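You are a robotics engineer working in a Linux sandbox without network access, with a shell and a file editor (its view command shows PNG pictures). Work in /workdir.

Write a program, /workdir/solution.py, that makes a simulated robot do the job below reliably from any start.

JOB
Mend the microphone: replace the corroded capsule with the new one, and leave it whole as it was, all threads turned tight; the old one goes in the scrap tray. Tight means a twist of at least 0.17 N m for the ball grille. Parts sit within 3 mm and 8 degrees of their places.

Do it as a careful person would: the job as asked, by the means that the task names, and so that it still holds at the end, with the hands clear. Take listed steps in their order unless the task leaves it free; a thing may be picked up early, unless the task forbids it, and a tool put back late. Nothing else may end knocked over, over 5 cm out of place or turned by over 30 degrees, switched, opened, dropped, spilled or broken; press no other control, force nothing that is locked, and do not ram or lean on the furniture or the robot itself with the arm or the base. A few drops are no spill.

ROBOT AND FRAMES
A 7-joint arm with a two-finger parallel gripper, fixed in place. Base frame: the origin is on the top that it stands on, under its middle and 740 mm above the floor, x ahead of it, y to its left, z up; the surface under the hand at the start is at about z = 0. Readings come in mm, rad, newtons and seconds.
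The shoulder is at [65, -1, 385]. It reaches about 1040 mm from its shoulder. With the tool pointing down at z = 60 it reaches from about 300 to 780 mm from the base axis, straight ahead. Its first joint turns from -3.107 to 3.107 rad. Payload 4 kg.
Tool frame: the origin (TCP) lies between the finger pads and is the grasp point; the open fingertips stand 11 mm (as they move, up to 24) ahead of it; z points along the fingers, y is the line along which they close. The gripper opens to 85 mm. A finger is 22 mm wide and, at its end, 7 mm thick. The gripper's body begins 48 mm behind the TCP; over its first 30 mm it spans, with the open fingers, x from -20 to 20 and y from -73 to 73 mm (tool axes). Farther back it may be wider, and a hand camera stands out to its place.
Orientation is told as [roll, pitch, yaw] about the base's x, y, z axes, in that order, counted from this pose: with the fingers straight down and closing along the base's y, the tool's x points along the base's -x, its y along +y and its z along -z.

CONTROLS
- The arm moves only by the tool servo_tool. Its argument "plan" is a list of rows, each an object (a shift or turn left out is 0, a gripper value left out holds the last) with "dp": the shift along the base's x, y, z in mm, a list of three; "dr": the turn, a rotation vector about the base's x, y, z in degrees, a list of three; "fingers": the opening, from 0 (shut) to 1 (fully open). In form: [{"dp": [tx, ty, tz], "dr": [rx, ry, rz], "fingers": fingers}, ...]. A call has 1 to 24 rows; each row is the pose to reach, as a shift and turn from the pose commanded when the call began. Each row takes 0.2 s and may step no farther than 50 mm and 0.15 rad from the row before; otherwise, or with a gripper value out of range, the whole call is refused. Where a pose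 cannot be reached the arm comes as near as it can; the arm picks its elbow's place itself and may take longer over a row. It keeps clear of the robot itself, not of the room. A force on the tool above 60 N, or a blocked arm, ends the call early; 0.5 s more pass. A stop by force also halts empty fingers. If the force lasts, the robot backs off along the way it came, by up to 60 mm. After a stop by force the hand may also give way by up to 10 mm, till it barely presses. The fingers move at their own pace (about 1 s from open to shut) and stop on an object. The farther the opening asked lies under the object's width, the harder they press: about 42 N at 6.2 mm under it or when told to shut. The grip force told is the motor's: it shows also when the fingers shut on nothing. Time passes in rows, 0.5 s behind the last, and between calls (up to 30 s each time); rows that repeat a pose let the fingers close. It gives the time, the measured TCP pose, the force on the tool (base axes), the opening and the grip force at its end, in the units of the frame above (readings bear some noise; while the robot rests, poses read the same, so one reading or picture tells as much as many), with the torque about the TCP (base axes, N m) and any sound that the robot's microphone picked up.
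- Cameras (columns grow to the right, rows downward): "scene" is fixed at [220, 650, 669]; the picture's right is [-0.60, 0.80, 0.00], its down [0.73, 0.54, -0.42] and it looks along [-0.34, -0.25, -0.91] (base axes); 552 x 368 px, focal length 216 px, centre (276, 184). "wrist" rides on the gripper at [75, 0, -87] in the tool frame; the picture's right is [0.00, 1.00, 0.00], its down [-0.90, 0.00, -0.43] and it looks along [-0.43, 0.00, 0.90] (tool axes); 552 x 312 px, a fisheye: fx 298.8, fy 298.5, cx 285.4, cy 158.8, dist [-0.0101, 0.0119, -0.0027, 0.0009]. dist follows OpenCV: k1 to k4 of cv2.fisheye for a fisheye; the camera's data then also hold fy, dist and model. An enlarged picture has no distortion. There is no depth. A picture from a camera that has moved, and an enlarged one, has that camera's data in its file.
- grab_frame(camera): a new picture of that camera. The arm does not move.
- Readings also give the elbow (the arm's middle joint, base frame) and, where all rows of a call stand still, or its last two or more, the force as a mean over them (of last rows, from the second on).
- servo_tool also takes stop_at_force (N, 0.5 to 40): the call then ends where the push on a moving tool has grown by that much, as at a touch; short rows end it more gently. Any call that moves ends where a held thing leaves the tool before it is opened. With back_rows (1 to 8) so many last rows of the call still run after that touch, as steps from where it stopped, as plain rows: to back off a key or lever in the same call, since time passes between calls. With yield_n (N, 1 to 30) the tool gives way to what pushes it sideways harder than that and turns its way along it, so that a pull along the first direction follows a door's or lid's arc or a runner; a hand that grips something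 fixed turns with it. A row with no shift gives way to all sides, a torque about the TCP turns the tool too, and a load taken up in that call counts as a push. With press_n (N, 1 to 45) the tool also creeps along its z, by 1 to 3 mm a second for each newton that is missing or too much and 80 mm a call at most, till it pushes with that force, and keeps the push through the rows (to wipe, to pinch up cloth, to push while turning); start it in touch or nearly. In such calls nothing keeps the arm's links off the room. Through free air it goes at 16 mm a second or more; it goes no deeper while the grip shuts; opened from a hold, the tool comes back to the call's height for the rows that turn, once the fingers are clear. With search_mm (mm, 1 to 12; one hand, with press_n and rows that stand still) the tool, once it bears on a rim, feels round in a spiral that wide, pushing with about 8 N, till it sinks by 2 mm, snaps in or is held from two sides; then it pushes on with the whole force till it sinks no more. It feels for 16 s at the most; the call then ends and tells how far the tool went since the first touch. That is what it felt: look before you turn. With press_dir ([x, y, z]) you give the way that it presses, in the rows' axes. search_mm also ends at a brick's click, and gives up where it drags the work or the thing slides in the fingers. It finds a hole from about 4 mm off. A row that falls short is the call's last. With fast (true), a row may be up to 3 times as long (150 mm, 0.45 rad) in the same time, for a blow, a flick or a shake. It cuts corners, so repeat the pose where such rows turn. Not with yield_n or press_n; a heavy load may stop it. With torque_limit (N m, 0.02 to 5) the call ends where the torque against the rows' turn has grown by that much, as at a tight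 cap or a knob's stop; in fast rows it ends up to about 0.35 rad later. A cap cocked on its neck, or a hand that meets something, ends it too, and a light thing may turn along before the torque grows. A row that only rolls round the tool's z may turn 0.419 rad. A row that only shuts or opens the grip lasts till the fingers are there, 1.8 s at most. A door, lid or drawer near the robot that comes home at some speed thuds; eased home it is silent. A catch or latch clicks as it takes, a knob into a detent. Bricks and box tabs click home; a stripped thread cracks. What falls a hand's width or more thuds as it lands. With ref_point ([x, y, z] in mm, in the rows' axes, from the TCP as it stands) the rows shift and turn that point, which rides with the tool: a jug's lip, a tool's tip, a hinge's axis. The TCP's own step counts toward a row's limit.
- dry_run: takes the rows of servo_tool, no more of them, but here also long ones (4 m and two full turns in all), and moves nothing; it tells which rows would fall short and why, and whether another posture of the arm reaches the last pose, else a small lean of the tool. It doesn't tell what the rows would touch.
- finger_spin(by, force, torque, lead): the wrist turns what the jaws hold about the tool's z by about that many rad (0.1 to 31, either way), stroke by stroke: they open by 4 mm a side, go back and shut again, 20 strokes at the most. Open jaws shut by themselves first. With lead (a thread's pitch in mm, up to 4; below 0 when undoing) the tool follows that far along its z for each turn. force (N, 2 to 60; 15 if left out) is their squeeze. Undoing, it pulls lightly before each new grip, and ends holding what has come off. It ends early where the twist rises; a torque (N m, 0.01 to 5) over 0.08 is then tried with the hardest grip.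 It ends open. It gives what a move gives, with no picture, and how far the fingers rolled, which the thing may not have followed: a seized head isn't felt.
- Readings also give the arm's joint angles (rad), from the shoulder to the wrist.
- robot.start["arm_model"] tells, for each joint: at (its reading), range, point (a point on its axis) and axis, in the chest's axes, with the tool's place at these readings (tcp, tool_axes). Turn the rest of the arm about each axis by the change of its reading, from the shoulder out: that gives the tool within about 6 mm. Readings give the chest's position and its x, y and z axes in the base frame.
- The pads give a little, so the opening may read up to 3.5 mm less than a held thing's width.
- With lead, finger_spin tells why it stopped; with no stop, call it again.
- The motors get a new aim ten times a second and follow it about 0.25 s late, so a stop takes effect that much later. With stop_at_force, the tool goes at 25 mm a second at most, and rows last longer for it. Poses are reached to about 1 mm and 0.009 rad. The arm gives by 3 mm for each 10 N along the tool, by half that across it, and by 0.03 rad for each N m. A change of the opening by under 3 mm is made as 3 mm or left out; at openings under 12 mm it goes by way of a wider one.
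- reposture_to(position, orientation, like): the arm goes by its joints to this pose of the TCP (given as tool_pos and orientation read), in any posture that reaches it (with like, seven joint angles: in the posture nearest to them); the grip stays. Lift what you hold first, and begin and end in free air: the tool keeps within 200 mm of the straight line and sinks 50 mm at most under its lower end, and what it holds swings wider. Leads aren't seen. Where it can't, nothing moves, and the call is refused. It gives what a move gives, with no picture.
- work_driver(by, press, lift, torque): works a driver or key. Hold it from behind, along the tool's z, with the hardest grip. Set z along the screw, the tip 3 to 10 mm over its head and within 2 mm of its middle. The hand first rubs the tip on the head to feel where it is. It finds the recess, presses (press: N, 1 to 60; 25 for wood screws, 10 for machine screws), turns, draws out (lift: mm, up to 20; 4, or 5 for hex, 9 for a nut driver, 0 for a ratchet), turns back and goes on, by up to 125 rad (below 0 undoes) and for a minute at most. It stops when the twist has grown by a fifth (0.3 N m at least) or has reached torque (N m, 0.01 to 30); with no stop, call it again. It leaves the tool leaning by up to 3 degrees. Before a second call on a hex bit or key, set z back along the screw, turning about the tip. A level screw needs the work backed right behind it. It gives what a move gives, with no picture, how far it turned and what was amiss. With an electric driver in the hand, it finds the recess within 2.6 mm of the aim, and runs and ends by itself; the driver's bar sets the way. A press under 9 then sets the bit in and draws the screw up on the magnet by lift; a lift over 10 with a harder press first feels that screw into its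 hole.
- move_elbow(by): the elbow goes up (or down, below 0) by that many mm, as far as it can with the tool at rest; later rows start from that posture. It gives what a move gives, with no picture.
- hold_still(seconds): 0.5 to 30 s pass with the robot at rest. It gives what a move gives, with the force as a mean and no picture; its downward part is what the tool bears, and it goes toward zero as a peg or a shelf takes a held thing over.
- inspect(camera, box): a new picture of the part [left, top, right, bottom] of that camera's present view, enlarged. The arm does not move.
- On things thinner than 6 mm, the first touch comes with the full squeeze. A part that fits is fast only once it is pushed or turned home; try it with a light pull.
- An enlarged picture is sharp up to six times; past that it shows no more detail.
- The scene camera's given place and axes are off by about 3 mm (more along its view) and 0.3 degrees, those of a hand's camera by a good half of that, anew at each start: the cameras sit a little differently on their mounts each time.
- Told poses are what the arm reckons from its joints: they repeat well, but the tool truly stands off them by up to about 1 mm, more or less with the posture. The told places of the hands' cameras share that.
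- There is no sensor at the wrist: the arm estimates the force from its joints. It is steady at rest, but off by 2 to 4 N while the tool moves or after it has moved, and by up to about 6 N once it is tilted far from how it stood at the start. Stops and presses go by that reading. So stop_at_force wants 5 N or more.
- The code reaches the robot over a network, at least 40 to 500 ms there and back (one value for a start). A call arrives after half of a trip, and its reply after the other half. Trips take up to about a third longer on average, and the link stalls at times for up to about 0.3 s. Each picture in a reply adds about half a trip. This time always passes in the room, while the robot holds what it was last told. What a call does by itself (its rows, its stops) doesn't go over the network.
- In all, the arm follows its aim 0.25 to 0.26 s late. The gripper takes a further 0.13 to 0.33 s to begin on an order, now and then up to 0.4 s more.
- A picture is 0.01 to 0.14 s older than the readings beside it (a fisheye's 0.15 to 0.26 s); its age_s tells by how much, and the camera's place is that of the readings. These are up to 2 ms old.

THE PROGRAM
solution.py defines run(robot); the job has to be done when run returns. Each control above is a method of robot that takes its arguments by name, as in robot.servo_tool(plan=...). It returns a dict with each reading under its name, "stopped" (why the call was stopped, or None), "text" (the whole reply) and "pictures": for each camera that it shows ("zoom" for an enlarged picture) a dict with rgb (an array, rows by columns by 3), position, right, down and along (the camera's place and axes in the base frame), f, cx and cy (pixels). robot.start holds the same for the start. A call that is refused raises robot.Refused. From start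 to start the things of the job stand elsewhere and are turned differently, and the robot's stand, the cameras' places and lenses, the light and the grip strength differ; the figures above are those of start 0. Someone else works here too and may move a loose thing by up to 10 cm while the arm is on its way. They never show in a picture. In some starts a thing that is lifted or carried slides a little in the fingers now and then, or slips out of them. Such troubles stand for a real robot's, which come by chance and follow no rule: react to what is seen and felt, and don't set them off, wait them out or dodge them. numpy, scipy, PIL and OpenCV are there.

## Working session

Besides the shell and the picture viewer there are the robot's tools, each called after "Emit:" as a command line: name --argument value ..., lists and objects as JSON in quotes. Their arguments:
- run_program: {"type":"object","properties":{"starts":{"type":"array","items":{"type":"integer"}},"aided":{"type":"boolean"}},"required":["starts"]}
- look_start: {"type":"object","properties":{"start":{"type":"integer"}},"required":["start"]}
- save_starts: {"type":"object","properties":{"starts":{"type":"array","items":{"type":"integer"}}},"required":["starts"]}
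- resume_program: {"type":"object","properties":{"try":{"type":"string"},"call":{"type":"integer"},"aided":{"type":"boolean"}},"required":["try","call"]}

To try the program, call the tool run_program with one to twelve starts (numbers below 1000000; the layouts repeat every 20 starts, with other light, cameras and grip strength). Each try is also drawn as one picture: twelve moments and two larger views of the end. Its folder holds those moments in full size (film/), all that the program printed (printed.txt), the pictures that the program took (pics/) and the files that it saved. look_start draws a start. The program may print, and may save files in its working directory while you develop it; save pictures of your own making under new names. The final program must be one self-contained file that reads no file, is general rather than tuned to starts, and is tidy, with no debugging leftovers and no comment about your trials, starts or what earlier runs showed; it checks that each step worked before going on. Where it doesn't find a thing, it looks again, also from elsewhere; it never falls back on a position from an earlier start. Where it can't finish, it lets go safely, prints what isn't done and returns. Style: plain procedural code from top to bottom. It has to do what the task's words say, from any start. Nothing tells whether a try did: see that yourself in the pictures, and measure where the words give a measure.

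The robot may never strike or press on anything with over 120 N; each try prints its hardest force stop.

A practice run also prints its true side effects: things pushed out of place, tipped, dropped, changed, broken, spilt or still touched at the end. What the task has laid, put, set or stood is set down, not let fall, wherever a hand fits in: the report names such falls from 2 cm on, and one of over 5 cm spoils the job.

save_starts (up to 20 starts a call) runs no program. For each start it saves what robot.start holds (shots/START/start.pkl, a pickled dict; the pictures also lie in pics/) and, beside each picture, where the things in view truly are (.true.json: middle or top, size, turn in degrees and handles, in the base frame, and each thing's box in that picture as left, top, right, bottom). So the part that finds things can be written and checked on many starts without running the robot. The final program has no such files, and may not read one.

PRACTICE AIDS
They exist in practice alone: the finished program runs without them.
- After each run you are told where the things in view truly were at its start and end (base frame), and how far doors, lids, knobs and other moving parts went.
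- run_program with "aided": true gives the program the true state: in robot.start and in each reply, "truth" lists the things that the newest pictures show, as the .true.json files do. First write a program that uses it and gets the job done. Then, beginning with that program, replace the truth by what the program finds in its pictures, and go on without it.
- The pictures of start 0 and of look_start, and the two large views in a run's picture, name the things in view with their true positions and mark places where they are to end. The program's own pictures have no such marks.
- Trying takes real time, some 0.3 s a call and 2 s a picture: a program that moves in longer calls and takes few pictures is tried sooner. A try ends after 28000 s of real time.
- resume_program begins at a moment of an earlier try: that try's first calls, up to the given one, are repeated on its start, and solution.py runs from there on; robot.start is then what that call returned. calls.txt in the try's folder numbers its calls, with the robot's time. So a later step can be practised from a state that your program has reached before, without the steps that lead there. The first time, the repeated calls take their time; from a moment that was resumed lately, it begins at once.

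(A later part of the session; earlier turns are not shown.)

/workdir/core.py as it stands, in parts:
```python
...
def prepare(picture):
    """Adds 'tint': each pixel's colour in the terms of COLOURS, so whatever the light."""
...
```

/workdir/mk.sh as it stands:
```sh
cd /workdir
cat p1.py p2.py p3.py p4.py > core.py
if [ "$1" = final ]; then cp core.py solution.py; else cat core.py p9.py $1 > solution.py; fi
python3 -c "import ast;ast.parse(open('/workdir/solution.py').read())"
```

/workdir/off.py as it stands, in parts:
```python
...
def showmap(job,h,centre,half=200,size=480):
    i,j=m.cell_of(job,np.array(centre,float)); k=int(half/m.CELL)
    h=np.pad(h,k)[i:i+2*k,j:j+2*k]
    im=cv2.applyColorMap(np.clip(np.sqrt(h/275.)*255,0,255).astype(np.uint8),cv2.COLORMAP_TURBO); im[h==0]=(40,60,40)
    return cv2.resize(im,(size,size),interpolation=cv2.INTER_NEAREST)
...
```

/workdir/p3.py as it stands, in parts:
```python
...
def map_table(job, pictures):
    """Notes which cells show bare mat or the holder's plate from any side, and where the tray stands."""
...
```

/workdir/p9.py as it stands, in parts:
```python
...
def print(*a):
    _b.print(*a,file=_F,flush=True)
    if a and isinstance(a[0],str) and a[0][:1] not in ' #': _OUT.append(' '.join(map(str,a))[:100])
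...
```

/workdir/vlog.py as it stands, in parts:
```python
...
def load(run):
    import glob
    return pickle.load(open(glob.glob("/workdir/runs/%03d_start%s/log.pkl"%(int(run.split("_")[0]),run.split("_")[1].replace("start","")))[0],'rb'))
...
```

```bash
cd /workdir; sed -n 1,360p p4.py
```

```text
# ---------------------------------------------------------------- picking up and setting down

def grip_point(name, place, axes, margin):
    """The TCP's place for gripping the part, with the fingertips this far over what it rests on."""
    grip = GRIPS[name]
    point = place.middle + place.axis * grip.point * (abs(place.axis @ axes[:, 1]) < 0.7)
    lowest = place.middle[2] - rest_height(name, place.axis) + margin
    ahead = tip_length(grip.width) + (lowest + 11 * abs(axes[2, 0]) - point[2]) / -axes[2, 2]
    return point - axes[:, 2] * np.clip(ahead, grip.ahead, tip_length(grip.width) - 2)


def width_across(name, axis):
    """The part's width between the fingers, with its axis given in the tool's axes."""
    sideways = np.array([np.hypot(axis[0], axis[2]), 0.0, axis[1]])
    return rest_height(name, sideways) + rest_height(name, -sideways)


def weigh(job, heights, points, p, heading, lean, leeway=0.0):
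    """The option of holding the hand so, with a cost: infinite where it would not reach, or would
    come lower than the relief by more than the leeway."""
    axes, wound = attitude(heading, lean), abs(wrap(heading - bearing(p)))
    option, extent = SimpleNamespace(p=p, heading=heading, lean=lean, axes=axes, cost=np.inf), stretch(p, axes)
    if wound <= (150 if abs(lean) < 10 else 100) and (290 if leeway else 370) < extent < WRIST_REACH:
        room = headroom(job, heights, points, p, axes)
        failures = sum(np.linalg.norm(flat(p - q)) < 30 and angle_between(axes, a) < 25 for q, a in job.shunned)
        if room.min() >= -leeway:
            option.cost = (max(0, 30 - room.min()) / 10 + np.sqrt(np.sum(room < 0)) * 2 + wound / 100
                           + max(0, abs(extent - 570) - 90) / 40 + max(0, 370 - extent) / 10 + 2 * failures)
    return option


def cheapest(job, options):
    """The best of the options that the arm can get to, or None."""
    tried = []
    for option in sorted((o for o in options if np.isfinite(o.cost)), key=lambda o: o.cost):
        if len(tried) < 12 and all(np.linalg.norm(option.p - t.p) > 45 or angle_between(option.axes, t.axes) > 20
                                   for t in tried):
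            if in_reach(job, option.p, option.axes):
                return option
            tried.append(option)
    return None


def turning_attitudes(axis):
    """The headings and leans from which a part that is not upright can be turned toward upright."""
    half = min(tilt_of(axis), 90.0) / 2
    return [(heading_of(axis), half), (heading_of(axis) + 180, -half)]


def choose_grip(job, name, place, aim):
    """The way to take a resting part, or None. The aim is 'straight' (from right above), 'turn'
    (so that it can be set down more upright) or 'any', for which the fingers may close on it
    askew and feel their way down beside low things."""
    leans = {"straight": [0], "turn": [45, -45], "any": [0, 20, -20, 40, -40]}[aim]
    standing = not 8 < tilt_of(place.axis) < 172
    first = bearing(place.middle) if standing else heading_of(place.axis)
    attitudes = [(first + turn, lean) for turn in range(0, 360, 15) for lean in leans]
    if aim == "turn" and not standing:
        attitudes = turning_attitudes(place.axis)
    fits = [(18, 2.5)]
    if aim == "any":
        fits = [(spare, margin) for spare in (18, 10) for margin in (2.5, 0.35 * GRIPS[name].width)]
    heights, options = relief(job, without=name), []
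    for heading, lean in attitudes:
        axes = attitude(heading, lean)
        width, askew = width_across(name, axes.T @ place.axis), abs(place.axis @ axes[:, 1])
        for spare, margin in fits if name == "grille" or not 0.52 < askew < 0.96 else ():
            option = weigh(job, heights, hull(width + spare), grip_point(name, place, axes, margin),
                           heading, lean, 22.0 * (aim == "any"))
            option.cost += abs(lean) / 20 + (lean > 0) + 3 * (askew > 0.2) + (18 - spare + margin) / 3
            option.opening, option.margin = width + spare, margin
            options.append(option)
    return cheapest(job, options)


def close_on(job, name, place):
    """Shuts the fingers on the part and notes how it sits in them: they square up all but the
    round grille. The foam filter is only pinched."""
    axis = job.axes.T @ place.axis
    if name != "grille" or abs(axis[1]) < 0.2:
        axis = unit(axis * ([0, 1, 0] if abs(axis[1]) > 0.7 else [1, 0, 1]))
    width, middle = width_across(name, axis), job.axes.T @ (place.middle - job.tcp) * [1, 0, 1]
    if not -11 < fingers(job, width - max(GRIPS[name].squeeze, 3.0 * (name in job.stack))) - width < 4:
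        let_go(job)
        job.lost = name
        raise Setback(f"the fingers missed the {name}")
    job.held = SimpleNamespace(name=name, middle=middle, axis=axis, width=width, bias=None)


def pick_up(job, name, upright):
    """Finds the part and takes it. With upright, the grip is one from right above if it stands
    on its foot and else one that can turn it; returns whether it is the former."""
    for _ in range(24):
        place = whereabouts(job, name)
        stands = tilt_of(place.axis) < 8
        wanted = choose_grip(job, name, place, "straight" if stands else "turn") if upright else None
        grip = wanted or choose_grip(job, name, place, "any")
        seen = None
        if grip:
            fingers(job, grip.opening)
            travel(job, grip.p + UP * (24 + grip.opening / 2), grip.axes)
            seen = see_resting(job, name, place.middle)
        if seen is None:
            job.shunned += [(grip.p, grip.axes)] if grip else []
            del job.places[name]
            continue
        job.places[name] = seen
        job.searches.pop(name, None)
        if np.linalg.norm(seen.middle - place.middle) > 6 or seen.axis @ place.axis < np.cos(np.radians(7)):
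            continue
        turn = wrap(heading_of(seen.axis) - heading_of(place.axis)) if 30 < tilt_of(seen.axis) < 150 else 0.0
        axes = attitude(grip.heading + turn, grip.lean)
        target = grip_point(name, seen, axes, grip.margin)
        line_up(job, target + UP * (10 + grip.opening / 2), axes)
        if feel(job, target, 7.0) > 3:
            job.shunned.append((target, axes))
            move(job, job.tcp + UP * 40)
            continue
        close_on(job, name, seen)
        job.vacated |= hidden_by(job, name)
        del job.places[name]
        check_held(job)
        move(job, job.tcp + UP * 25, step=10.0)
        return bool(wanted) and stands
    raise Setback(f"the {name} could not be taken")


def resting_lean(job):
    """The lean that brings the held part to the most upright way of resting within easy reach."""
    axis = job.held.axis
    if abs(axis[1]) > 0.19:
        return 0.0
    in_hand, lying = np.degrees(np.arctan2(axis[0], -axis[2])), GRIPS[job.held.name].lying
    leans = [wrap(tilt - in_hand) for tilt in (0.0, lying, -lying, 180.0)]
    return next((lean for lean in leans if abs(lean) < 53), min(leans, key=abs))


def touchdown(job, spot, axes):
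    """The TCP's place at which the held part rests on this spot."""
    return spot + UP * rest_height(job.held.name, axes @ job.held.axis) - axes @ job.held.middle


def turning_cost(job, heights, points, spot, axis):
    """What it will cost to take the held part up again for turning, if it is laid down so or a little off."""
    name = job.held.name
    place = SimpleNamespace(middle=spot + UP * rest_height(name, axis), axis=axis)
    return min(max(weigh(job, heights, points, grip_point(name, place, attitude(heading + off, lean), 2.5) - UP * 6,
                         heading + off, lean).cost for off in (-7, 7)) + (lean > 0)
               for heading, lean in turning_attitudes(axis))


def choose_spot(job):
    """The way to set the held part on a roomy bare spot near the microphone."""
    heights, lean = relief(job), resting_lean(job)
    room = ndimage.distance_transform_edt(heights == 0) * CELL
    spots, room = job.cells[::6, ::6].reshape(-1, 3), room[::6, ::6].ravel()
    reach = np.linalg.norm(spots - flat(SHOULDER), axis=1)
    costs = (np.linalg.norm(spots - job.mic, axis=1) + 0.3 * np.linalg.norm(spots - flat(job.tcp), axis=1)
             + 4 * np.maximum(0, 85 - room) + 2.5 * np.maximum(0, abs(reach - 560) - 50)) / 25
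    costs[(room < 45) | (reach < 400) | (reach > 690)] = np.inf
    points, options, least = hull(job.reading["gripper_width"] + 18, job.held), [], np.inf
    for index in np.argsort(costs)[:min(400, np.isfinite(costs).sum())]:
        if costs[index] > least + 1.5:
            break
        spot = spots[index]
        for heading in bearing(spot) + np.arange(-135, 136, 15):
            option = weigh(job, heights, points, touchdown(job, spot, attitude(heading, lean)), heading, lean)
            option.cost, option.spot = option.cost + costs[index], spot
            axis = option.axes @ job.held.axis
            if np.isfinite(option.cost) and 30 < tilt_of(axis) < 150:
                option.cost += min(turning_cost(job, heights, points, spot, axis), 25.0)
            options.append(option)
            least = min(least, option.cost)
    best = cheapest(job, options)
    if best is None:
        raise Setback(f"no room is seen on the table for the {job.held.name}")
    return best


def is_bare(job, spot):
    """Whether the hand camera shows mat at the spot, beside the held part and the fingers."""
    picture = snapshot(job)
    points = level_grid(spot, 36.0, 4.0)
    rays = unit(points - picture["position"]) @ job.axes
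    tint, inside = sample(picture["tint"], project(picture, points))
    shown = inside & (rays[:, 0] / rays[:, 2] > -0.42)
    return np.sum(shown & (likeness(tint, "mat") < 0.2)) < 12


def put_down(job, spot, axes):
    """Lowers the held part onto the spot and lets go there, unless something is in the way."""
    name = job.held.name
    move(job, touchdown(job, spot, axes) + UP * 10, axes)
    if feel(job, touchdown(job, spot, axes) - UP * (1.0 if name == "filter" else 3.0), 5.0, 6.0) > 10:
        job.shunned.append((job.tcp, axes))
        move(job, job.tcp + UP * 40)
        return False
    middle, axis = held_pose(job)
    axis = UP if tilt_of(axis) < 15 else axis
    job.places[name] = SimpleNamespace(middle=flat(middle) + UP * (spot[2] + rest_height(name, axis)), axis=axis)
    let_go(job)
    move(job, job.tcp + UP * 45, step=15.0)
    return True


def set_down(job):
    """Sets the held part on a free spot of the table, as upright as this grip allows. Each way
    that was tried counts against choosing it again, so the same regrasp does not go on for ever."""
    for _ in range(4):
        option = choose_spot(job)
        job.shunned.append((option.p, option.axes))
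        travel(job, option.p + UP * 70, option.axes)
        if is_bare(job, option.spot):
            move(job, option.p + UP * 18, option.axes, 20.0)
            check_held(job)
            if put_down(job, option.spot, attitude(option.heading, resting_lean(job))):
                return
        survey(job)
    raise Setback(f"the {job.held.name} could not be set down")


def pick_upright(job, name):
    """Ends holding the part from right above, after standing it on its foot if need be."""
    for _ in range(6):
        if pick_up(job, name, upright=True):
            return
        set_down(job)
    raise Setback(f"the {name} could not be stood upright")


# ---------------------------------------------------------------- the scrap tray

def over_tray(job, point):
    return bool(job.tray) and cv2.pointPolygonTest(job.tray.box, tuple(map(float, point[:2])), True) > 8


def go_over_tray(job):
    """Finds the tray and takes the hand over it, leaning where the tray is far; returns that attitude."""
    for further in (None, (), (), [job.mic + 240 * level(bearing(job.mic) + turn) for turn in (90, 270, 0)], ()):
        if job.tray is None and further is not None:
            survey(job, further)
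        if job.tray is None:
            continue
        middle, heights = job.tray.middle, relief(job, without="old capsule")
        points = hull(GRIPS["old capsule"].width + 16, job.held)
        options = []
        for heading in bearing(middle) + np.arange(-135, 136, 15):
            for lean in (0, -15, -30, -45, 15, 30):
                axes = attitude(heading, lean)
                p = touchdown(job, middle + UP * 5, axes) if job.held else middle + UP * 45
                options.append(weigh(job, heights, points, p, heading, lean))
                options[-1].cost += abs(lean) / 20
        option = cheapest(job, options)
        if option is None:
            raise Setback("the hand cannot get into the scrap tray")
        travel(job, option.p - option.axes[:, 2] * 150, option.axes)
        job.tray = spot_tray(snapshot(job), middle)
        if job.tray and np.linalg.norm(job.tray.middle - middle) < 12:
            return option.axes
        job.tray = None
    raise Setback("the scrap tray is nowhere to be seen")


def put_in_tray(job):
    """Sets the held part down on the scrap tray's floor."""
    axes = go_over_tray(job)
    floor = job.tray.middle + UP * 4
    move(job, touchdown(job, floor, axes) + UP * 32, axes, 25.0)
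    check_held(job)
    if not put_down(job, floor, axes):
        raise Setback("something is in the way in the scrap tray")


def is_in_tray(job):
    """Whether the hand camera shows the old capsule within the tray's walls."""
    go_over_tray(job)
    seen = see_resting(job, "old capsule", job.tray.middle + UP * 16, 45.0)
    if seen:
        job.places["old capsule"] = seen
    return bool(seen) and over_tray(job, seen.middle)


# ---------------------------------------------------------------- finding the microphone

def sight_grille(job, picture, reach):
    """One sighting of the grille for the calibration: where the camera was and where it saw it."""
    seen = see_seated(job, "grille", reach, picture, height_slack=2.0)
    if seen:
        job.sightings.append((picture["position"], job.axes, seen.middle - picture["position"]))
    return seen


def calibrate(job):
    """Solves for the microphone's axis and the hand camera's mounting error from the sightings."""
    def misses(x):
        grille, turn = np.array([x[0], x[1], SEATS["grille"]]), Rotation.from_rotvec(x[5:])
        terms = [x[2:5] / 1.8, x[5:] / np.radians(0.2)]
        for eye, axes, sight in job.sightings:
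            sight = axes @ turn.apply(axes.T @ sight)
            miss = eye + axes @ x[2:5] + sight - grille
            terms += [np.cross(miss, unit(sight)) / (0.0015 * np.linalg.norm(sight)),
                      [miss @ unit(sight) / (1e-4 * sight @ sight)]]
        return np.concatenate(terms)

    x = least_squares(misses, np.concatenate([job.mic[:2], np.zeros(6)]), loss="soft_l1", f_scale=2.0,
                      x_scale=[1] * 5 + [0.005] * 3).x
    job.mic, job.camera_error = flat(x), x[2:]


def holder_leads(job):
    """Places where the holder may be: from the first pictures, then from a sweep of the table."""
    def ranked(pictures):
        found = [lead for picture in pictures for lead in spot_holders(prepare(dict(picture)))]
        return [middle for _, middle in sorted(found, key=lambda lead: -lead[0])[:3]]

    first = bearing(job.tcp)
    yield from ranked(job.robot.start["pictures"].values())
    for turn in (0, 35, -35, -70, 70):
        yield from ranked(look_further(job, SHOULDER + 560 * level(first + turn)))


def find_microphone(job):
    """Finds the microphone, calibrates the hand camera on its grille and maps the table."""
    if job.stack:
        return
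    for job.mic in holder_leads(job):
        job.sightings = []
        straighten(job, job.mic)
        side = 1 if job.reading["joint angles"][6] > 0 else -1
        move(job, lookout(job.mic), attitude(bearing(job.mic) + side * 135))
        seen = sight_grille(job, close_up(job, job.mic + UP * SEATS["grille"], 85), 50.0)
        if seen:
            job.mic = flat(seen.middle)
            break
    else:
        raise Unfinished("the microphone is nowhere to be seen")
    pictures = []
    for picture in look_round(job, job.mic):
        sight_grille(job, picture, 6.0)
        pictures.append(picture)
    for turn, back in ((-135, 0), (-45, 55), (45, 0), (135, 55)):
        heading = bearing(job.mic) + side * turn
        move(job, job.mic + UP * 205 - level(heading) * back, attitude(heading))
        sight_grille(job, close_up(job, job.mic + UP * SEATS["grille"], 38), 6.0)
    if len(job.sightings) < 6:
        raise Setback("the grille cannot be made out")
    calibrate(job)
    map_table(job, pictures)
    job.stack = ["socket", "old capsule", "filter", "grille"]
    for place in candidates(job, "new capsule")[:1]:
        job.places["new capsule"] = place


# ---------------------------------------------------------------- work at the microphone

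def work_attitude(job, lean=0.0):
    return attitude(bearing(job.mic), lean)
```

```bash
cd /workdir; sed -n 360,700p p4.py; cat p9.py drop.py; cat /tmp/t3.py; cat off.py; cat pr.sh
```

```text
def hover(job, name):
    """Holds the open hand over the part's seat."""
    fingers(job, GRIPS[name].width + 22)
    travel(job, job.mic + UP * (SEATS[name] + 65), work_attitude(job))
    raise_elbow(job)


def sits(job, name, seen, play):
    """Whether the part was seen upright on the microphone's axis, at most this far over its seat."""
    return (bool(seen) and tilt_of(seen.axis) < 6.5 and -2.5 < seen.middle[2] - SEATS[name] < play
            and np.linalg.norm(flat(seen.middle) - job.mic) < 3.5)


def is_home(job, name):
    hover(job, name)
    return sits(job, name, see_on_top(job, name), 1.8)


def check_top(job, name):
    """Looks for the part on the microphone; notes it as seated, or as a loose part if it is askew."""
    seen = see_on_top(job, name)
    if sits(job, name, seen, 2.5 if name == "filter" else 5.5):
        job.stack.append(name)
    elif seen:
        job.places[name] = seen
    return bool(seen)


def grip_seated(job, name):
    """Takes hold of the uppermost part on the microphone."""
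    hover(job, name)
    seen = see_on_top(job, name)
    if seen is None:
        raise Setback(f"the {name} is not to be seen on the microphone")
    if name != "filter" and sits(job, name, seen, 1.2):
        job.mic = flat(seen.middle)
    target = job.mic + UP * (seen.middle[2] + GRIPS[name].point + GRIPS[name].ahead)
    line_up(job, target + UP * 30, work_attitude(job))
    if feel(job, target, 7.0) > 3:
        raise Setback(f"the fingers do not get round the {name}")
    close_on(job, name, seen)


def unscrew(job):
    """Turns the gripped grille till it has come off its thread."""
    held, job.held = job.held, None
    for _ in range(5):
        if "come off" in (act(job, "finger_spin", by=-31, force=40, lead=-THREAD_PITCH)["stopped"] or ""):
            held.middle, held.axis, held.bias, job.held = UP * 4, -UP, np.zeros(3), held
            return
    raise Unfinished("the grille does not come off its thread")


def thrust(job, distance, give=0.3):
    """Shifts the aim up or down. Under load the arm also gives along its length, so the aim
    moves that way too, which keeps the force upright."""
    return nudge(job, (UP + give * level(bearing(job.mic))) * distance)


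def pull_capsule(job):
    """Pulls the gripped capsule out of its snap fit."""
    start, rest, pulled = job.tcp[2], job.reading["force"][2], 0.0
    job.heard = ""
    while "pop" not in job.heard and (job.tcp[2] < start + 3 or rest - job.reading["force"][2] > 8):
        pulled += 2.5
        if thrust(job, 2.5, 0.15)["stopped"] or rest - job.reading["force"][2] > 54 or pulled > 55:
            thrust(job, -pulled, 0.15)
            let_go(job)
            raise Setback("the capsule does not come out")
    line_up(job, job.mic + UP * (start + 9), work_attitude(job))


def take_off(job):
    """Takes the uppermost part off the microphone and ends holding it."""
    name = job.stack[-1]
    grip_seated(job, name)
    if name == "grille":
        unscrew(job)
    elif name != "filter":
        pull_capsule(job)
    job.stack.pop()
    foot = held_pose(job)[0][2] + corners(name)[0, 1]
    move(job, job.tcp + UP * (seated_top(job.stack[-1]) + 12 - foot), step=8.0)
    check_held(job)


def bring_over(job):
    """Brings the held part's foot onto the microphone's axis, just over the part that it goes on.
    For the close fits that part is sighted first, from the same posture."""
    name, under = job.held.name, job.stack[-1]

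    def pose(gap):
        axes = work_attitude(job, resting_lean(job))
        return job.mic + UP * (seated_top(under) + gap - corners(name)[0, 1]) - axes @ job.held.middle, axes

    if name != "grille":
        travel(job, *pose(55))
        raise_elbow(job)
        check_held(job)
        seen = see_seated(job, under)
        if seen is None:
            raise Setback(f"the {under} is not to be seen on the microphone")
        job.mic = flat(seen.middle)
    travel(job, *pose(14))
    raise_elbow(job)
    check_held(job)
    if abs(resting_lean(job)) > 12:
        raise Setback(f"the {name} has turned in the fingers")
    line_up(job, *pose(4))


def sink(job):
    """Lowers the held part till a touch and returns how far over its seat it then is."""
    seat, foam = SEATS[job.held.name], job.held.name == "filter"
    depth = 0.0 if foam else 2.0
    feel(job, job.tcp + UP * (seat - depth - held_pose(job)[0][2]), 5.0 if foam else 7.0, depth + 4.5)
    check_held(job)
    return held_pose(job)[0][2] - seat


def seat_held(job):
    """Lowers the held part onto its seat, lifting it and aiming anew where it catches on the rim."""
    name = job.held.name
    near = 10.0 if name == "filter" else 5.5
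    for _ in range(3):
        bring_over(job)
        over = sink(job)
        if over > near:
            if name != "filter":
                act(job, "servo_tool", plan=[{}] * 3, press_n=10, search_mm=3)
            over = sink(job)
        if over < near:
            return
        move(job, job.tcp + UP * 35, step=10.0)
    raise Setback(f"the {name} does not go onto its seat")


def put_on(job, name):
    """Leaves the part upright on its seat, not yet pressed or turned home."""
    if name in job.stack:
        return
    pick_upright(job, name)
    job.heard = ""
    seat_held(job)
    let_go(job)
    job.lost = name
    hover(job, name)
    if check_top(job, name):
        job.lost = None
    if name not in job.stack:
        raise Setback(f"the {name} does not sit right")


def press_capsule(job):
    """Pushes the capsule home with the shut fingertips; returns whether it snapped in."""
    top = seated_top("new capsule") + tip_length(0)
    travel(job, job.mic + UP * (top + 14), work_attitude(job))
    fingers(job, 0)
    for _ in range(2):
        if "snap" in job.heard:
            break
        line_up(job, job.mic + UP * (top + 8), work_attitude(job))
        feel(job, job.mic + UP * (top - 3), 6.0, 6.0)
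        rest, pushed = job.reading["force"][2], 0.0
        while "snap" not in job.heard and job.reading["force"][2] - rest < 50 and pushed < 60:
            pushed += 2.5
            if thrust(job, -2.5)["stopped"]:
                break
        thrust(job, pushed)
        move(job, job.mic + UP * (top + 14), step=10.0)
    return "snap" in job.heard


def twist_held(job):
    """Grips the grille hard and returns the twist with which it resists being turned further."""
    fingers(job, 0)
    rest, twist = job.reading["wrist_torque"][2], 0.0
    for _ in range(20):
        twist = nudge(job, (0, 0, 0), (0, 0, -0.5))["wrist_torque"][2] - rest
        if twist > TIGHTEN_TO:
            break
    fingers(job, GRIPS["grille"].width + 22)
    return twist


def screw_on(job):
    """Turns the gripped grille down its thread, gently at first in case it is crossed, and
    tightens it; returns the twist measured at the end."""
    job.held = None
    if act(job, "finger_spin", by=11, force=20, torque=0.08, lead=THREAD_PITCH)["stopped"]:
        return 0.0
    for _ in range(5):
        if act(job, "finger_spin", by=31, force=20, torque=TIGHTEN_TO, lead=THREAD_PITCH)["stopped"]:
            twist = twist_held(job)
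            if twist > TIGHTEN_TO:
                return twist
    return 0.0


# ---------------------------------------------------------------- the job's steps
# Each step returns at once if its work is done, so after a setback they are all gone through again.

def open_microphone(job):
    for name in ("grille", "filter"):
        if name in job.places and job.places[name].middle[2] > SEATS["socket"] and not job.snapped:
            pick_up(job, name, upright=False)
            set_down(job)
        elif "old capsule" in job.stack and job.stack[-1] == name:
            take_off(job)
            set_down(job)


def scrap_old_capsule(job):
    if job.scrapped:
        return
    for name in ("grille", "filter", "new capsule"):
        if name in job.places and over_tray(job, job.places[name].middle):
            pick_up(job, name, upright=False)
            set_down(job)
    if "old capsule" in job.stack:
        take_off(job)
    elif not over_tray(job, whereabouts(job, "old capsule").middle):
        pick_up(job, "old capsule", upright=False)
    if job.held:
        put_in_tray(job)
    job.scrapped = is_in_tray(job)
    if not job.scrapped:
        job.lost = "old capsule"
        raise Setback("the old capsule is not to be seen in the tray")


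def fit_new_capsule(job):
    if job.snapped:
        return
    put_on(job, "new capsule")
    job.snapped = press_capsule(job) and is_home(job, "new capsule")
    if not job.snapped:
        take_off(job)
        raise Setback("the new capsule did not snap in")


def fit_filter(job):
    put_on(job, "filter")


def fit_grille(job):
    put_on(job, "grille")
    grip_seated(job, "grille")
    twist = screw_on(job)
    if twist < TIGHTEN_TO or not is_home(job, "grille"):
        take_off(job)
        raise Setback("the grille did not screw home")
    print(f"The grille holds a twist of {twist:.2f} N m.")


def withdraw(job):
    """Sets down what is still held, lets go of anything else and takes the hand up."""
    if job.held:
        move(job, job.tcp + UP * 30, step=10.0)
        set_down(job)
    elif job.reading["grip_force"] > 5:
        let_go(job)
    try:
        rise(job)
    except Setback:
        if job.tcp[2] < 200:
            raise
    if job.tcp[2] < SURVEY_HEIGHT - 40 or abs(job.reading["joint angles"][2]) > 1.2:
        straighten(job, job.mic)


def take_stock(job):
    """Looks again at the microphone and the table, and for a part that has gone astray."""
    if not job.stack:
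        return
    job.searches = {}
    job.places.pop(job.lost, None)
    travel(job, job.mic + UP * 250, work_attitude(job))
    if job.lost and job.lost not in job.stack and check_top(job, job.lost):
        job.lost = None
    elif job.stack[-1] != "socket" and not see_on_top(job, job.stack[-1]) and see_seated(job, job.stack[-2]):
        job.lost = job.stack.pop()
    survey(job)
    if job.lost and job.lost not in job.stack:
        for place in candidates(job, job.lost)[:1]:
            job.places[job.lost] = place
    job.lost = None


STEPS = [("find the microphone", find_microphone),
         ("take off the grille and the pop filter", open_microphone),
         ("put the old capsule in the scrap tray", scrap_old_capsule),
         ("fit the new capsule", fit_new_capsule),
         ("put the pop filter back", fit_filter),
         ("screw the grille tight", fit_grille)]


def begin(robot):
    """What the program knows as it goes. The stack lists the parts on the microphone from the bottom up."""
    job = SimpleNamespace(robot=robot, heard="", camera_error=np.zeros(6), stack=[], held=None, lost=None,
                          places={}, searches={}, tray=None, ever_bare=False, shunned=[],
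                          scrapped=False, snapped=False)
    note(job, robot.start)
    job.mic = flat(job.tcp)
    picture = robot.start["pictures"]["wrist"]
    job.lens = with_camera(picture, job.axes.T @ (picture["position"] - job.tcp), job.axes.T @ camera_axes(picture))
    return job


def run(robot):
    job, done = begin(robot), 0
    for attempt in range(ATTEMPTS):
        try:
            if attempt:
                withdraw(job)
                take_stock(job)
            for done, (_, step) in enumerate(STEPS):
                step(job)
            done = len(STEPS)
            break
        except (Setback, robot.Refused) as setback:
            print(f"Setback: {setback}.")
            if job.reading["clock"] > TIME_LIMIT:
                break
        except Unfinished as reason:
            print(f"Stopped: {reason}.")
            break
    for _ in range(3):
        try:
            withdraw(job)
            break
        except (Setback, Unfinished, robot.Refused) as reason:
            print(f"The hand did not withdraw: {reason}.")
    left = [what for what, _ in STEPS[done:]]
    print(f"Not done: {'; '.join(left)}." if left else "The microphone is mended.")


# ---------------------------------------------------------------- development wrapper
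import pickle as _pk, time as _tm
np.set_printoptions(precision=1,suppress=True,linewidth=200)
_D=dict(truth={},log=[],job=None,pic=None)
_N={'grille':'ball grille','filter':'pop filter','old capsule':'corroded capsule','new capsule':'new capsule'}
import builtins as _b
_F=open('dev.txt','w'); _OUT=[]
def print(*a):
    _b.print(*a,file=_F,flush=True)
    if a and isinstance(a[0],str) and a[0][:1] not in ' #': _OUT.append(' '.join(map(str,a))[:100])
class _Rob:
    def __init__(s,r): s.r=r; s.start=r.start; s.Refused=r.Refused; s.n=0
    def __getattr__(s,k):
        def f(**kw):
            s.n+=1
            try: r=getattr(s.r,k)(**kw)
            except s.r.Refused as e: print('   REFUSED',k,e); raise
            if k in('inspect','grab_frame'): _D['truth']={t['name']:t for t in r.get('truth',[]) if 'centre' in t}
            st=r.get('stopped')
            if k=='dry_run':
                if 'every row is in reach' not in r['text']: print('   #%d dry'%s.n,r['text'][:200].replace('\n',' '))
            elif (st and 'as much as was asked' not in st) or r.get('heard') or k in('finger_spin','reposture_to') or 'search_mm' in kw:
                print('   #%d t%.0f'%(s.n,r['clock']),k,(st or '')[:90],'|',r.get('heard',''),r.get('fingers rolled',''),r['tool_pos'],r['force'],r['gripper_width'])
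            return r
        return f
def _w(name,post=None,pre=False):
    f=globals()[name]
    def g(*a,**k):
        job=_D['job']=a[0] if isinstance(a[0],SimpleNamespace) else _D['job']
        if pre: print('#%d t%.0f %s'%(job.robot.n,job.reading['clock'],name),[x for x in a[1:] if isinstance(x,str)],'q',np.array(job.reading['joint angles']))
        r=f(*a,**k)
        if post: post(r,*a,**k)
        return r
    globals()[name]=g
def _p(picture): return {k:v for k,v in picture.items() if k!='tint'}
def _see(kind):
    def post(r,job,name,*a,**k):
        t=_D['truth'].get(_N.get(name))
        _D['log'].append(dict(name=name,kind=kind,pic=_p(_D['pic']),res=r,truth=t,n=job.robot.n,tcp=job.tcp,axes=job.axes,args=[x for x in a if not isinstance(x,dict)],mic=job.mic,stack=list(job.stack)))
        if job.stack: print('   %s#%d'%(kind,job.robot.n),name,None if r is None else '%s tilt %.1f sh %.2f'%(r.middle,tilt_of(r.axis),r.share),'| true',t and (t['centre'],t['tilt']))
    return post
_w('placed',lambda r,job,p:_D.update(pic=r))
_w('see_seated',_see('seated')); _w('see_on_top',_see('top')); _w('see_resting',_see('rest'))
def _sh(r,job):
    t=_D['truth'].get(_N[job.held.name]); h=job.held
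    res=r and SimpleNamespace(middle=job.tcp+job.axes@r[0],axis=job.axes@r[1],share=0)
    _D['log'].append(dict(name=h.name,kind='held',pic=_p(_D['pic']),res=res,truth=t,n=job.robot.n,tcp=job.tcp,axes=job.axes,belief=(h.middle,h.axis),w=job.reading['gripper_width']))
    print('   held#%d'%job.robot.n,h.name,'w',job.reading['gripper_width'],r and ('seen-belief',r[0]-h.middle,'turn %.1f'%np.degrees(np.cross(h.axis,r[1])[1])),t and ('true-belief',job.axes.T@(np.array(t['centre'])-job.tcp)-h.middle,'tilt',round(tilt_of(job.axes@h.axis)),t['tilt']))
_w('see_held',_sh)
for _n in 'take_off withdraw take_stock survey pick_up set_down put_in_tray bring_over press_capsule screw_on'.split(): _w(_n,pre=True)
_w('calibrate',lambda r,job:print('   calib',job.mic,job.camera_error[:3],np.degrees(job.camera_error[3:]),len(job.sightings)))
_w('candidates',lambda r,job,n:print('   cand',n,[(c.middle.round().tolist(),round(heading_of(c.axis)),round(tilt_of(c.axis))) for c in r[:3]]))
_w('choose_grip',lambda r,job,n,p,aim:print('   grip',n,aim,r and (round(r.heading),round(r.lean),r.opening,r.margin,round(r.cost,1)),'bearing',round(bearing(p.middle))))
_w('choose_spot',lambda r,job:print('   spot',r.spot.round(),round(r.heading),round(r.lean),round(r.cost,1)))
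_w('sink',lambda r,job,*a,**k:print('   sink over %.1f'%r,job.tcp,job.reading['force']))
_w('twist_held',lambda r,job:print('   twist %.2f'%r))
_w('is_bare',lambda r,job,s:r or print('   not bare',s))
def _mp(r,job,pics):
    _D['log'].append(dict(name='map',kind='map',pics=[_p(p) for p in pics],mic=job.mic,truth=_D['truth'],n=job.robot.n,places=dict(job.places),stack=list(job.stack))); print('   tray',job.tray and job.tray.middle)
_w('map_table',_mp)
_main=run
def run(robot):
    try: _main(_Rob(robot))
    finally: _pk.dump(_D['log'],open('log.pkl','wb')); print('cpu',round(_tm.process_time())); _b.print(' | '.join(_OUT))
def begin_resumed(robot):
    st = dict(robot.start)
    if 'wrist' not in st.get('pictures', {}):
        st = robot.hold_still(seconds=1.0); st['pictures'] = robot.grab_frame(camera='wrist')['pictures']
    robot.start = st
    return begin(robot)

_follow=follow
_H=dict(rng=None,left={'grille':1,'filter':2,'old capsule':1,'new capsule':2})
def follow(job, poses, **options):
    if _H['rng'] is None: _H['rng']=np.random.default_rng(int(job.robot.start['pictures']['wrist']['rgb'].sum())+int(_tm.time()))
    rng=_H['rng']; h=job.held
    if h and not options and _H['left'][h.name]>0 and np.linalg.norm(poses[-1][0]-job.tcp)>8:
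        k=int(rng.integers(len(poses)))+1
        near=np.linalg.norm(flat(poses[k-1][0])-job.mic)<60
        if rng.random()<(0.2 if near else 0.07):
            _H['left'][h.name]-=1
            _follow(job,poses[:k]); w=job.reading['gripper_width']
            print('HARNESS drops',h.name,(job.tcp-job.mic).round())
            fingers(job,w+14); fingers(job,w-1 if h.name=='filter' else 0)
            return 'the held thing left the tool'
    return _follow(job,poses,**options)
import sys,time; sys.path.insert(0,'/workdir')
from off import *
def show(job,name):
    t=time.time(); c=m.candidates(job,name,0.25)
    print('  ',name,[(*p.middle.round().astype(int).tolist(),round(m.heading_of(p.axis)),round(m.tilt_of(p.axis)),round(float(p.score),2)) for p in c[:5]],round(time.time()-t,1))
for r in [24]+[31]*9:
    pass
for f in sorted(glob.glob('/workdir/runs/031_*/log.pkl'))+['/workdir/runs/024_start0/log.pkl','/workdir/runs/032_start21/log.pkl','/workdir/runs/032_start26/log.pkl']:
    L=[e for e in pickle.load(open(f,'rb')) if e['name']=='map']; ever=False
    for e in L:
        job=SimpleNamespace(mic=e['mic'],stack=e['stack'],places={},ever_bare=ever,held=None)
        m.map_table(job,[m.prepare(dict(p)) for p in e['pics']]); ever=job.ever_bare
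        T={k:v['centre'] for k,v in e['truth'].items() if k not in('leaflet','scrap tray')}
        print(f.split('/')[-2],e['n'],e['stack'][-1:],T)
        for name in (['new capsule'] if not e['stack'] else [n for n in('new capsule','old capsule','filter','grille') if n not in e['stack'] and n not in e['places']]): show(job,name)
import json,glob,re,numpy as np,cv2,pickle
from types import SimpleNamespace
import core as m
np.set_printoptions(precision=1,suppress=True,linewidth=200)
def pic(path):
    d=json.load(open(path[:-4]+'.json'))
    for k in('position','right','down','along'): d[k]=np.array(d[k],float)
    d['rgb']=cv2.imread(path)[...,::-1].copy(); d['path']=path
    return m.prepare(d)
def wrists(run):
    fs=glob.glob('/workdir/runs/%s/pics/*_wrist.png'%run)
    return sorted(fs,key=lambda f:int(f.split('/')[-1].split('_')[0]))
def mkjob(run,ns,mic,stack,places={},ever=False):
    job=SimpleNamespace(mic=np.array([*mic,0.]),stack=list(stack),held=None,places=dict(places),tray=None,ever_bare=ever,shunned=[],lost=None)
    m.map_table(job,[pic('/workdir/runs/%s/pics/%03d_wrist.png'%(run,n)) for n in ns])
    return job
def place(p,h=0,t=0): return SimpleNamespace(middle=np.array(p,float),axis=m.axis_at(h,t))
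def showmap(job,h,centre,half=200,size=480):
    i,j=m.cell_of(job,np.array(centre,float)); k=int(half/m.CELL)
    h=np.pad(h,k)[i:i+2*k,j:j+2*k]
    im=cv2.applyColorMap(np.clip(np.sqrt(h/275.)*255,0,255).astype(np.uint8),cv2.COLORMAP_TURBO); im[h==0]=(40,60,40)
    return cv2.resize(im,(size,size),interpolation=cv2.INTER_NEAREST)
def ortho(p,centre,half=200,size=480,z=0):
    t=np.linspace(-half,half,size); P=np.stack(np.broadcast_arrays(centre[0]+t[:,None],centre[1]+t[None,:],z),-1)
    im,ins=m.sample(p['rgb'],m.project(p,P)); return (255*(im*ins[...,None]/255.)**0.7).astype(np.uint8)[...,::-1]
# usage: pr.sh RUN START [grep -v pattern]
sed -e 's/array(//g; s/np.float64(//g; s/\])/]/g' -e "s/('seen-belief',/s-b/; s/('true-belief',/t-b/" /workdir/runs/$(printf %03d $1)_start$2/dev.txt | grep -v "${3:-ZZZ}" | cut -c1-${4:-190}
```

```bash
cd /workdir; sh mk.sh final; cat > /tmp/t4.py <<'E'
import sys,time; sys.path.insert(0,'/workdir')
from off import *
for f in ['/workdir/runs/032_start21/log.pkl','/workdir/runs/032_start26/log.pkl']:
    L=[e for e in pickle.load(open(f,'rb')) if e['name']=='map']; ever=False
    ims=[]
    for e in L[:4]:
        job=SimpleNamespace(mic=e['mic'],stack=e['stack'],places={},ever_bare=ever,held=None)
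        m.map_table(job,[m.prepare(dict(p)) for p in e['pics']]); ever=job.ever_bare
        print(f,e['n'],e['stack'],e['mic'])
        ims.append(np.hstack([showmap(job,(~job.bare)*100.,job.mic,120,300),showmap(job,(~job.ever_bare)*100.,job.mic,120,300)]))
    cv2.imwrite('/tmp/m_%s.png'%f[-10:-8],np.vstack(ims))
a=[cv2.imread('/tmp/m_%s.png'%s) for s in('21','26')]
cv2.imwrite('/tmp/v.png',np.hstack(a))
E
python3 /tmp/t4.py
```

```text
/workdir/runs/032_start21/log.pkl 20 [] [579.8  -0.6   0. ]
/workdir/runs/032_start21/log.pkl 115 ['socket'] [580.7  -0.4   0. ]
/workdir/runs/032_start21/log.pkl 123 ['socket'] [580.7  -0.4   0. ]
/workdir/runs/032_start21/log.pkl 131 ['socket'] [580.7  -0.4   0. ]
/workdir/runs/032_start26/log.pkl 20 [] [199.8 569.2   0. ]
/workdir/runs/032_start26/log.pkl 111 ['socket'] [200.5 570.2   0. ]
/workdir/runs/032_start26/log.pkl 119 ['socket'] [200.5 570.2   0. ]
/workdir/runs/032_start26/log.pkl 127 ['socket'] [200.5 570.2   0. ]
```

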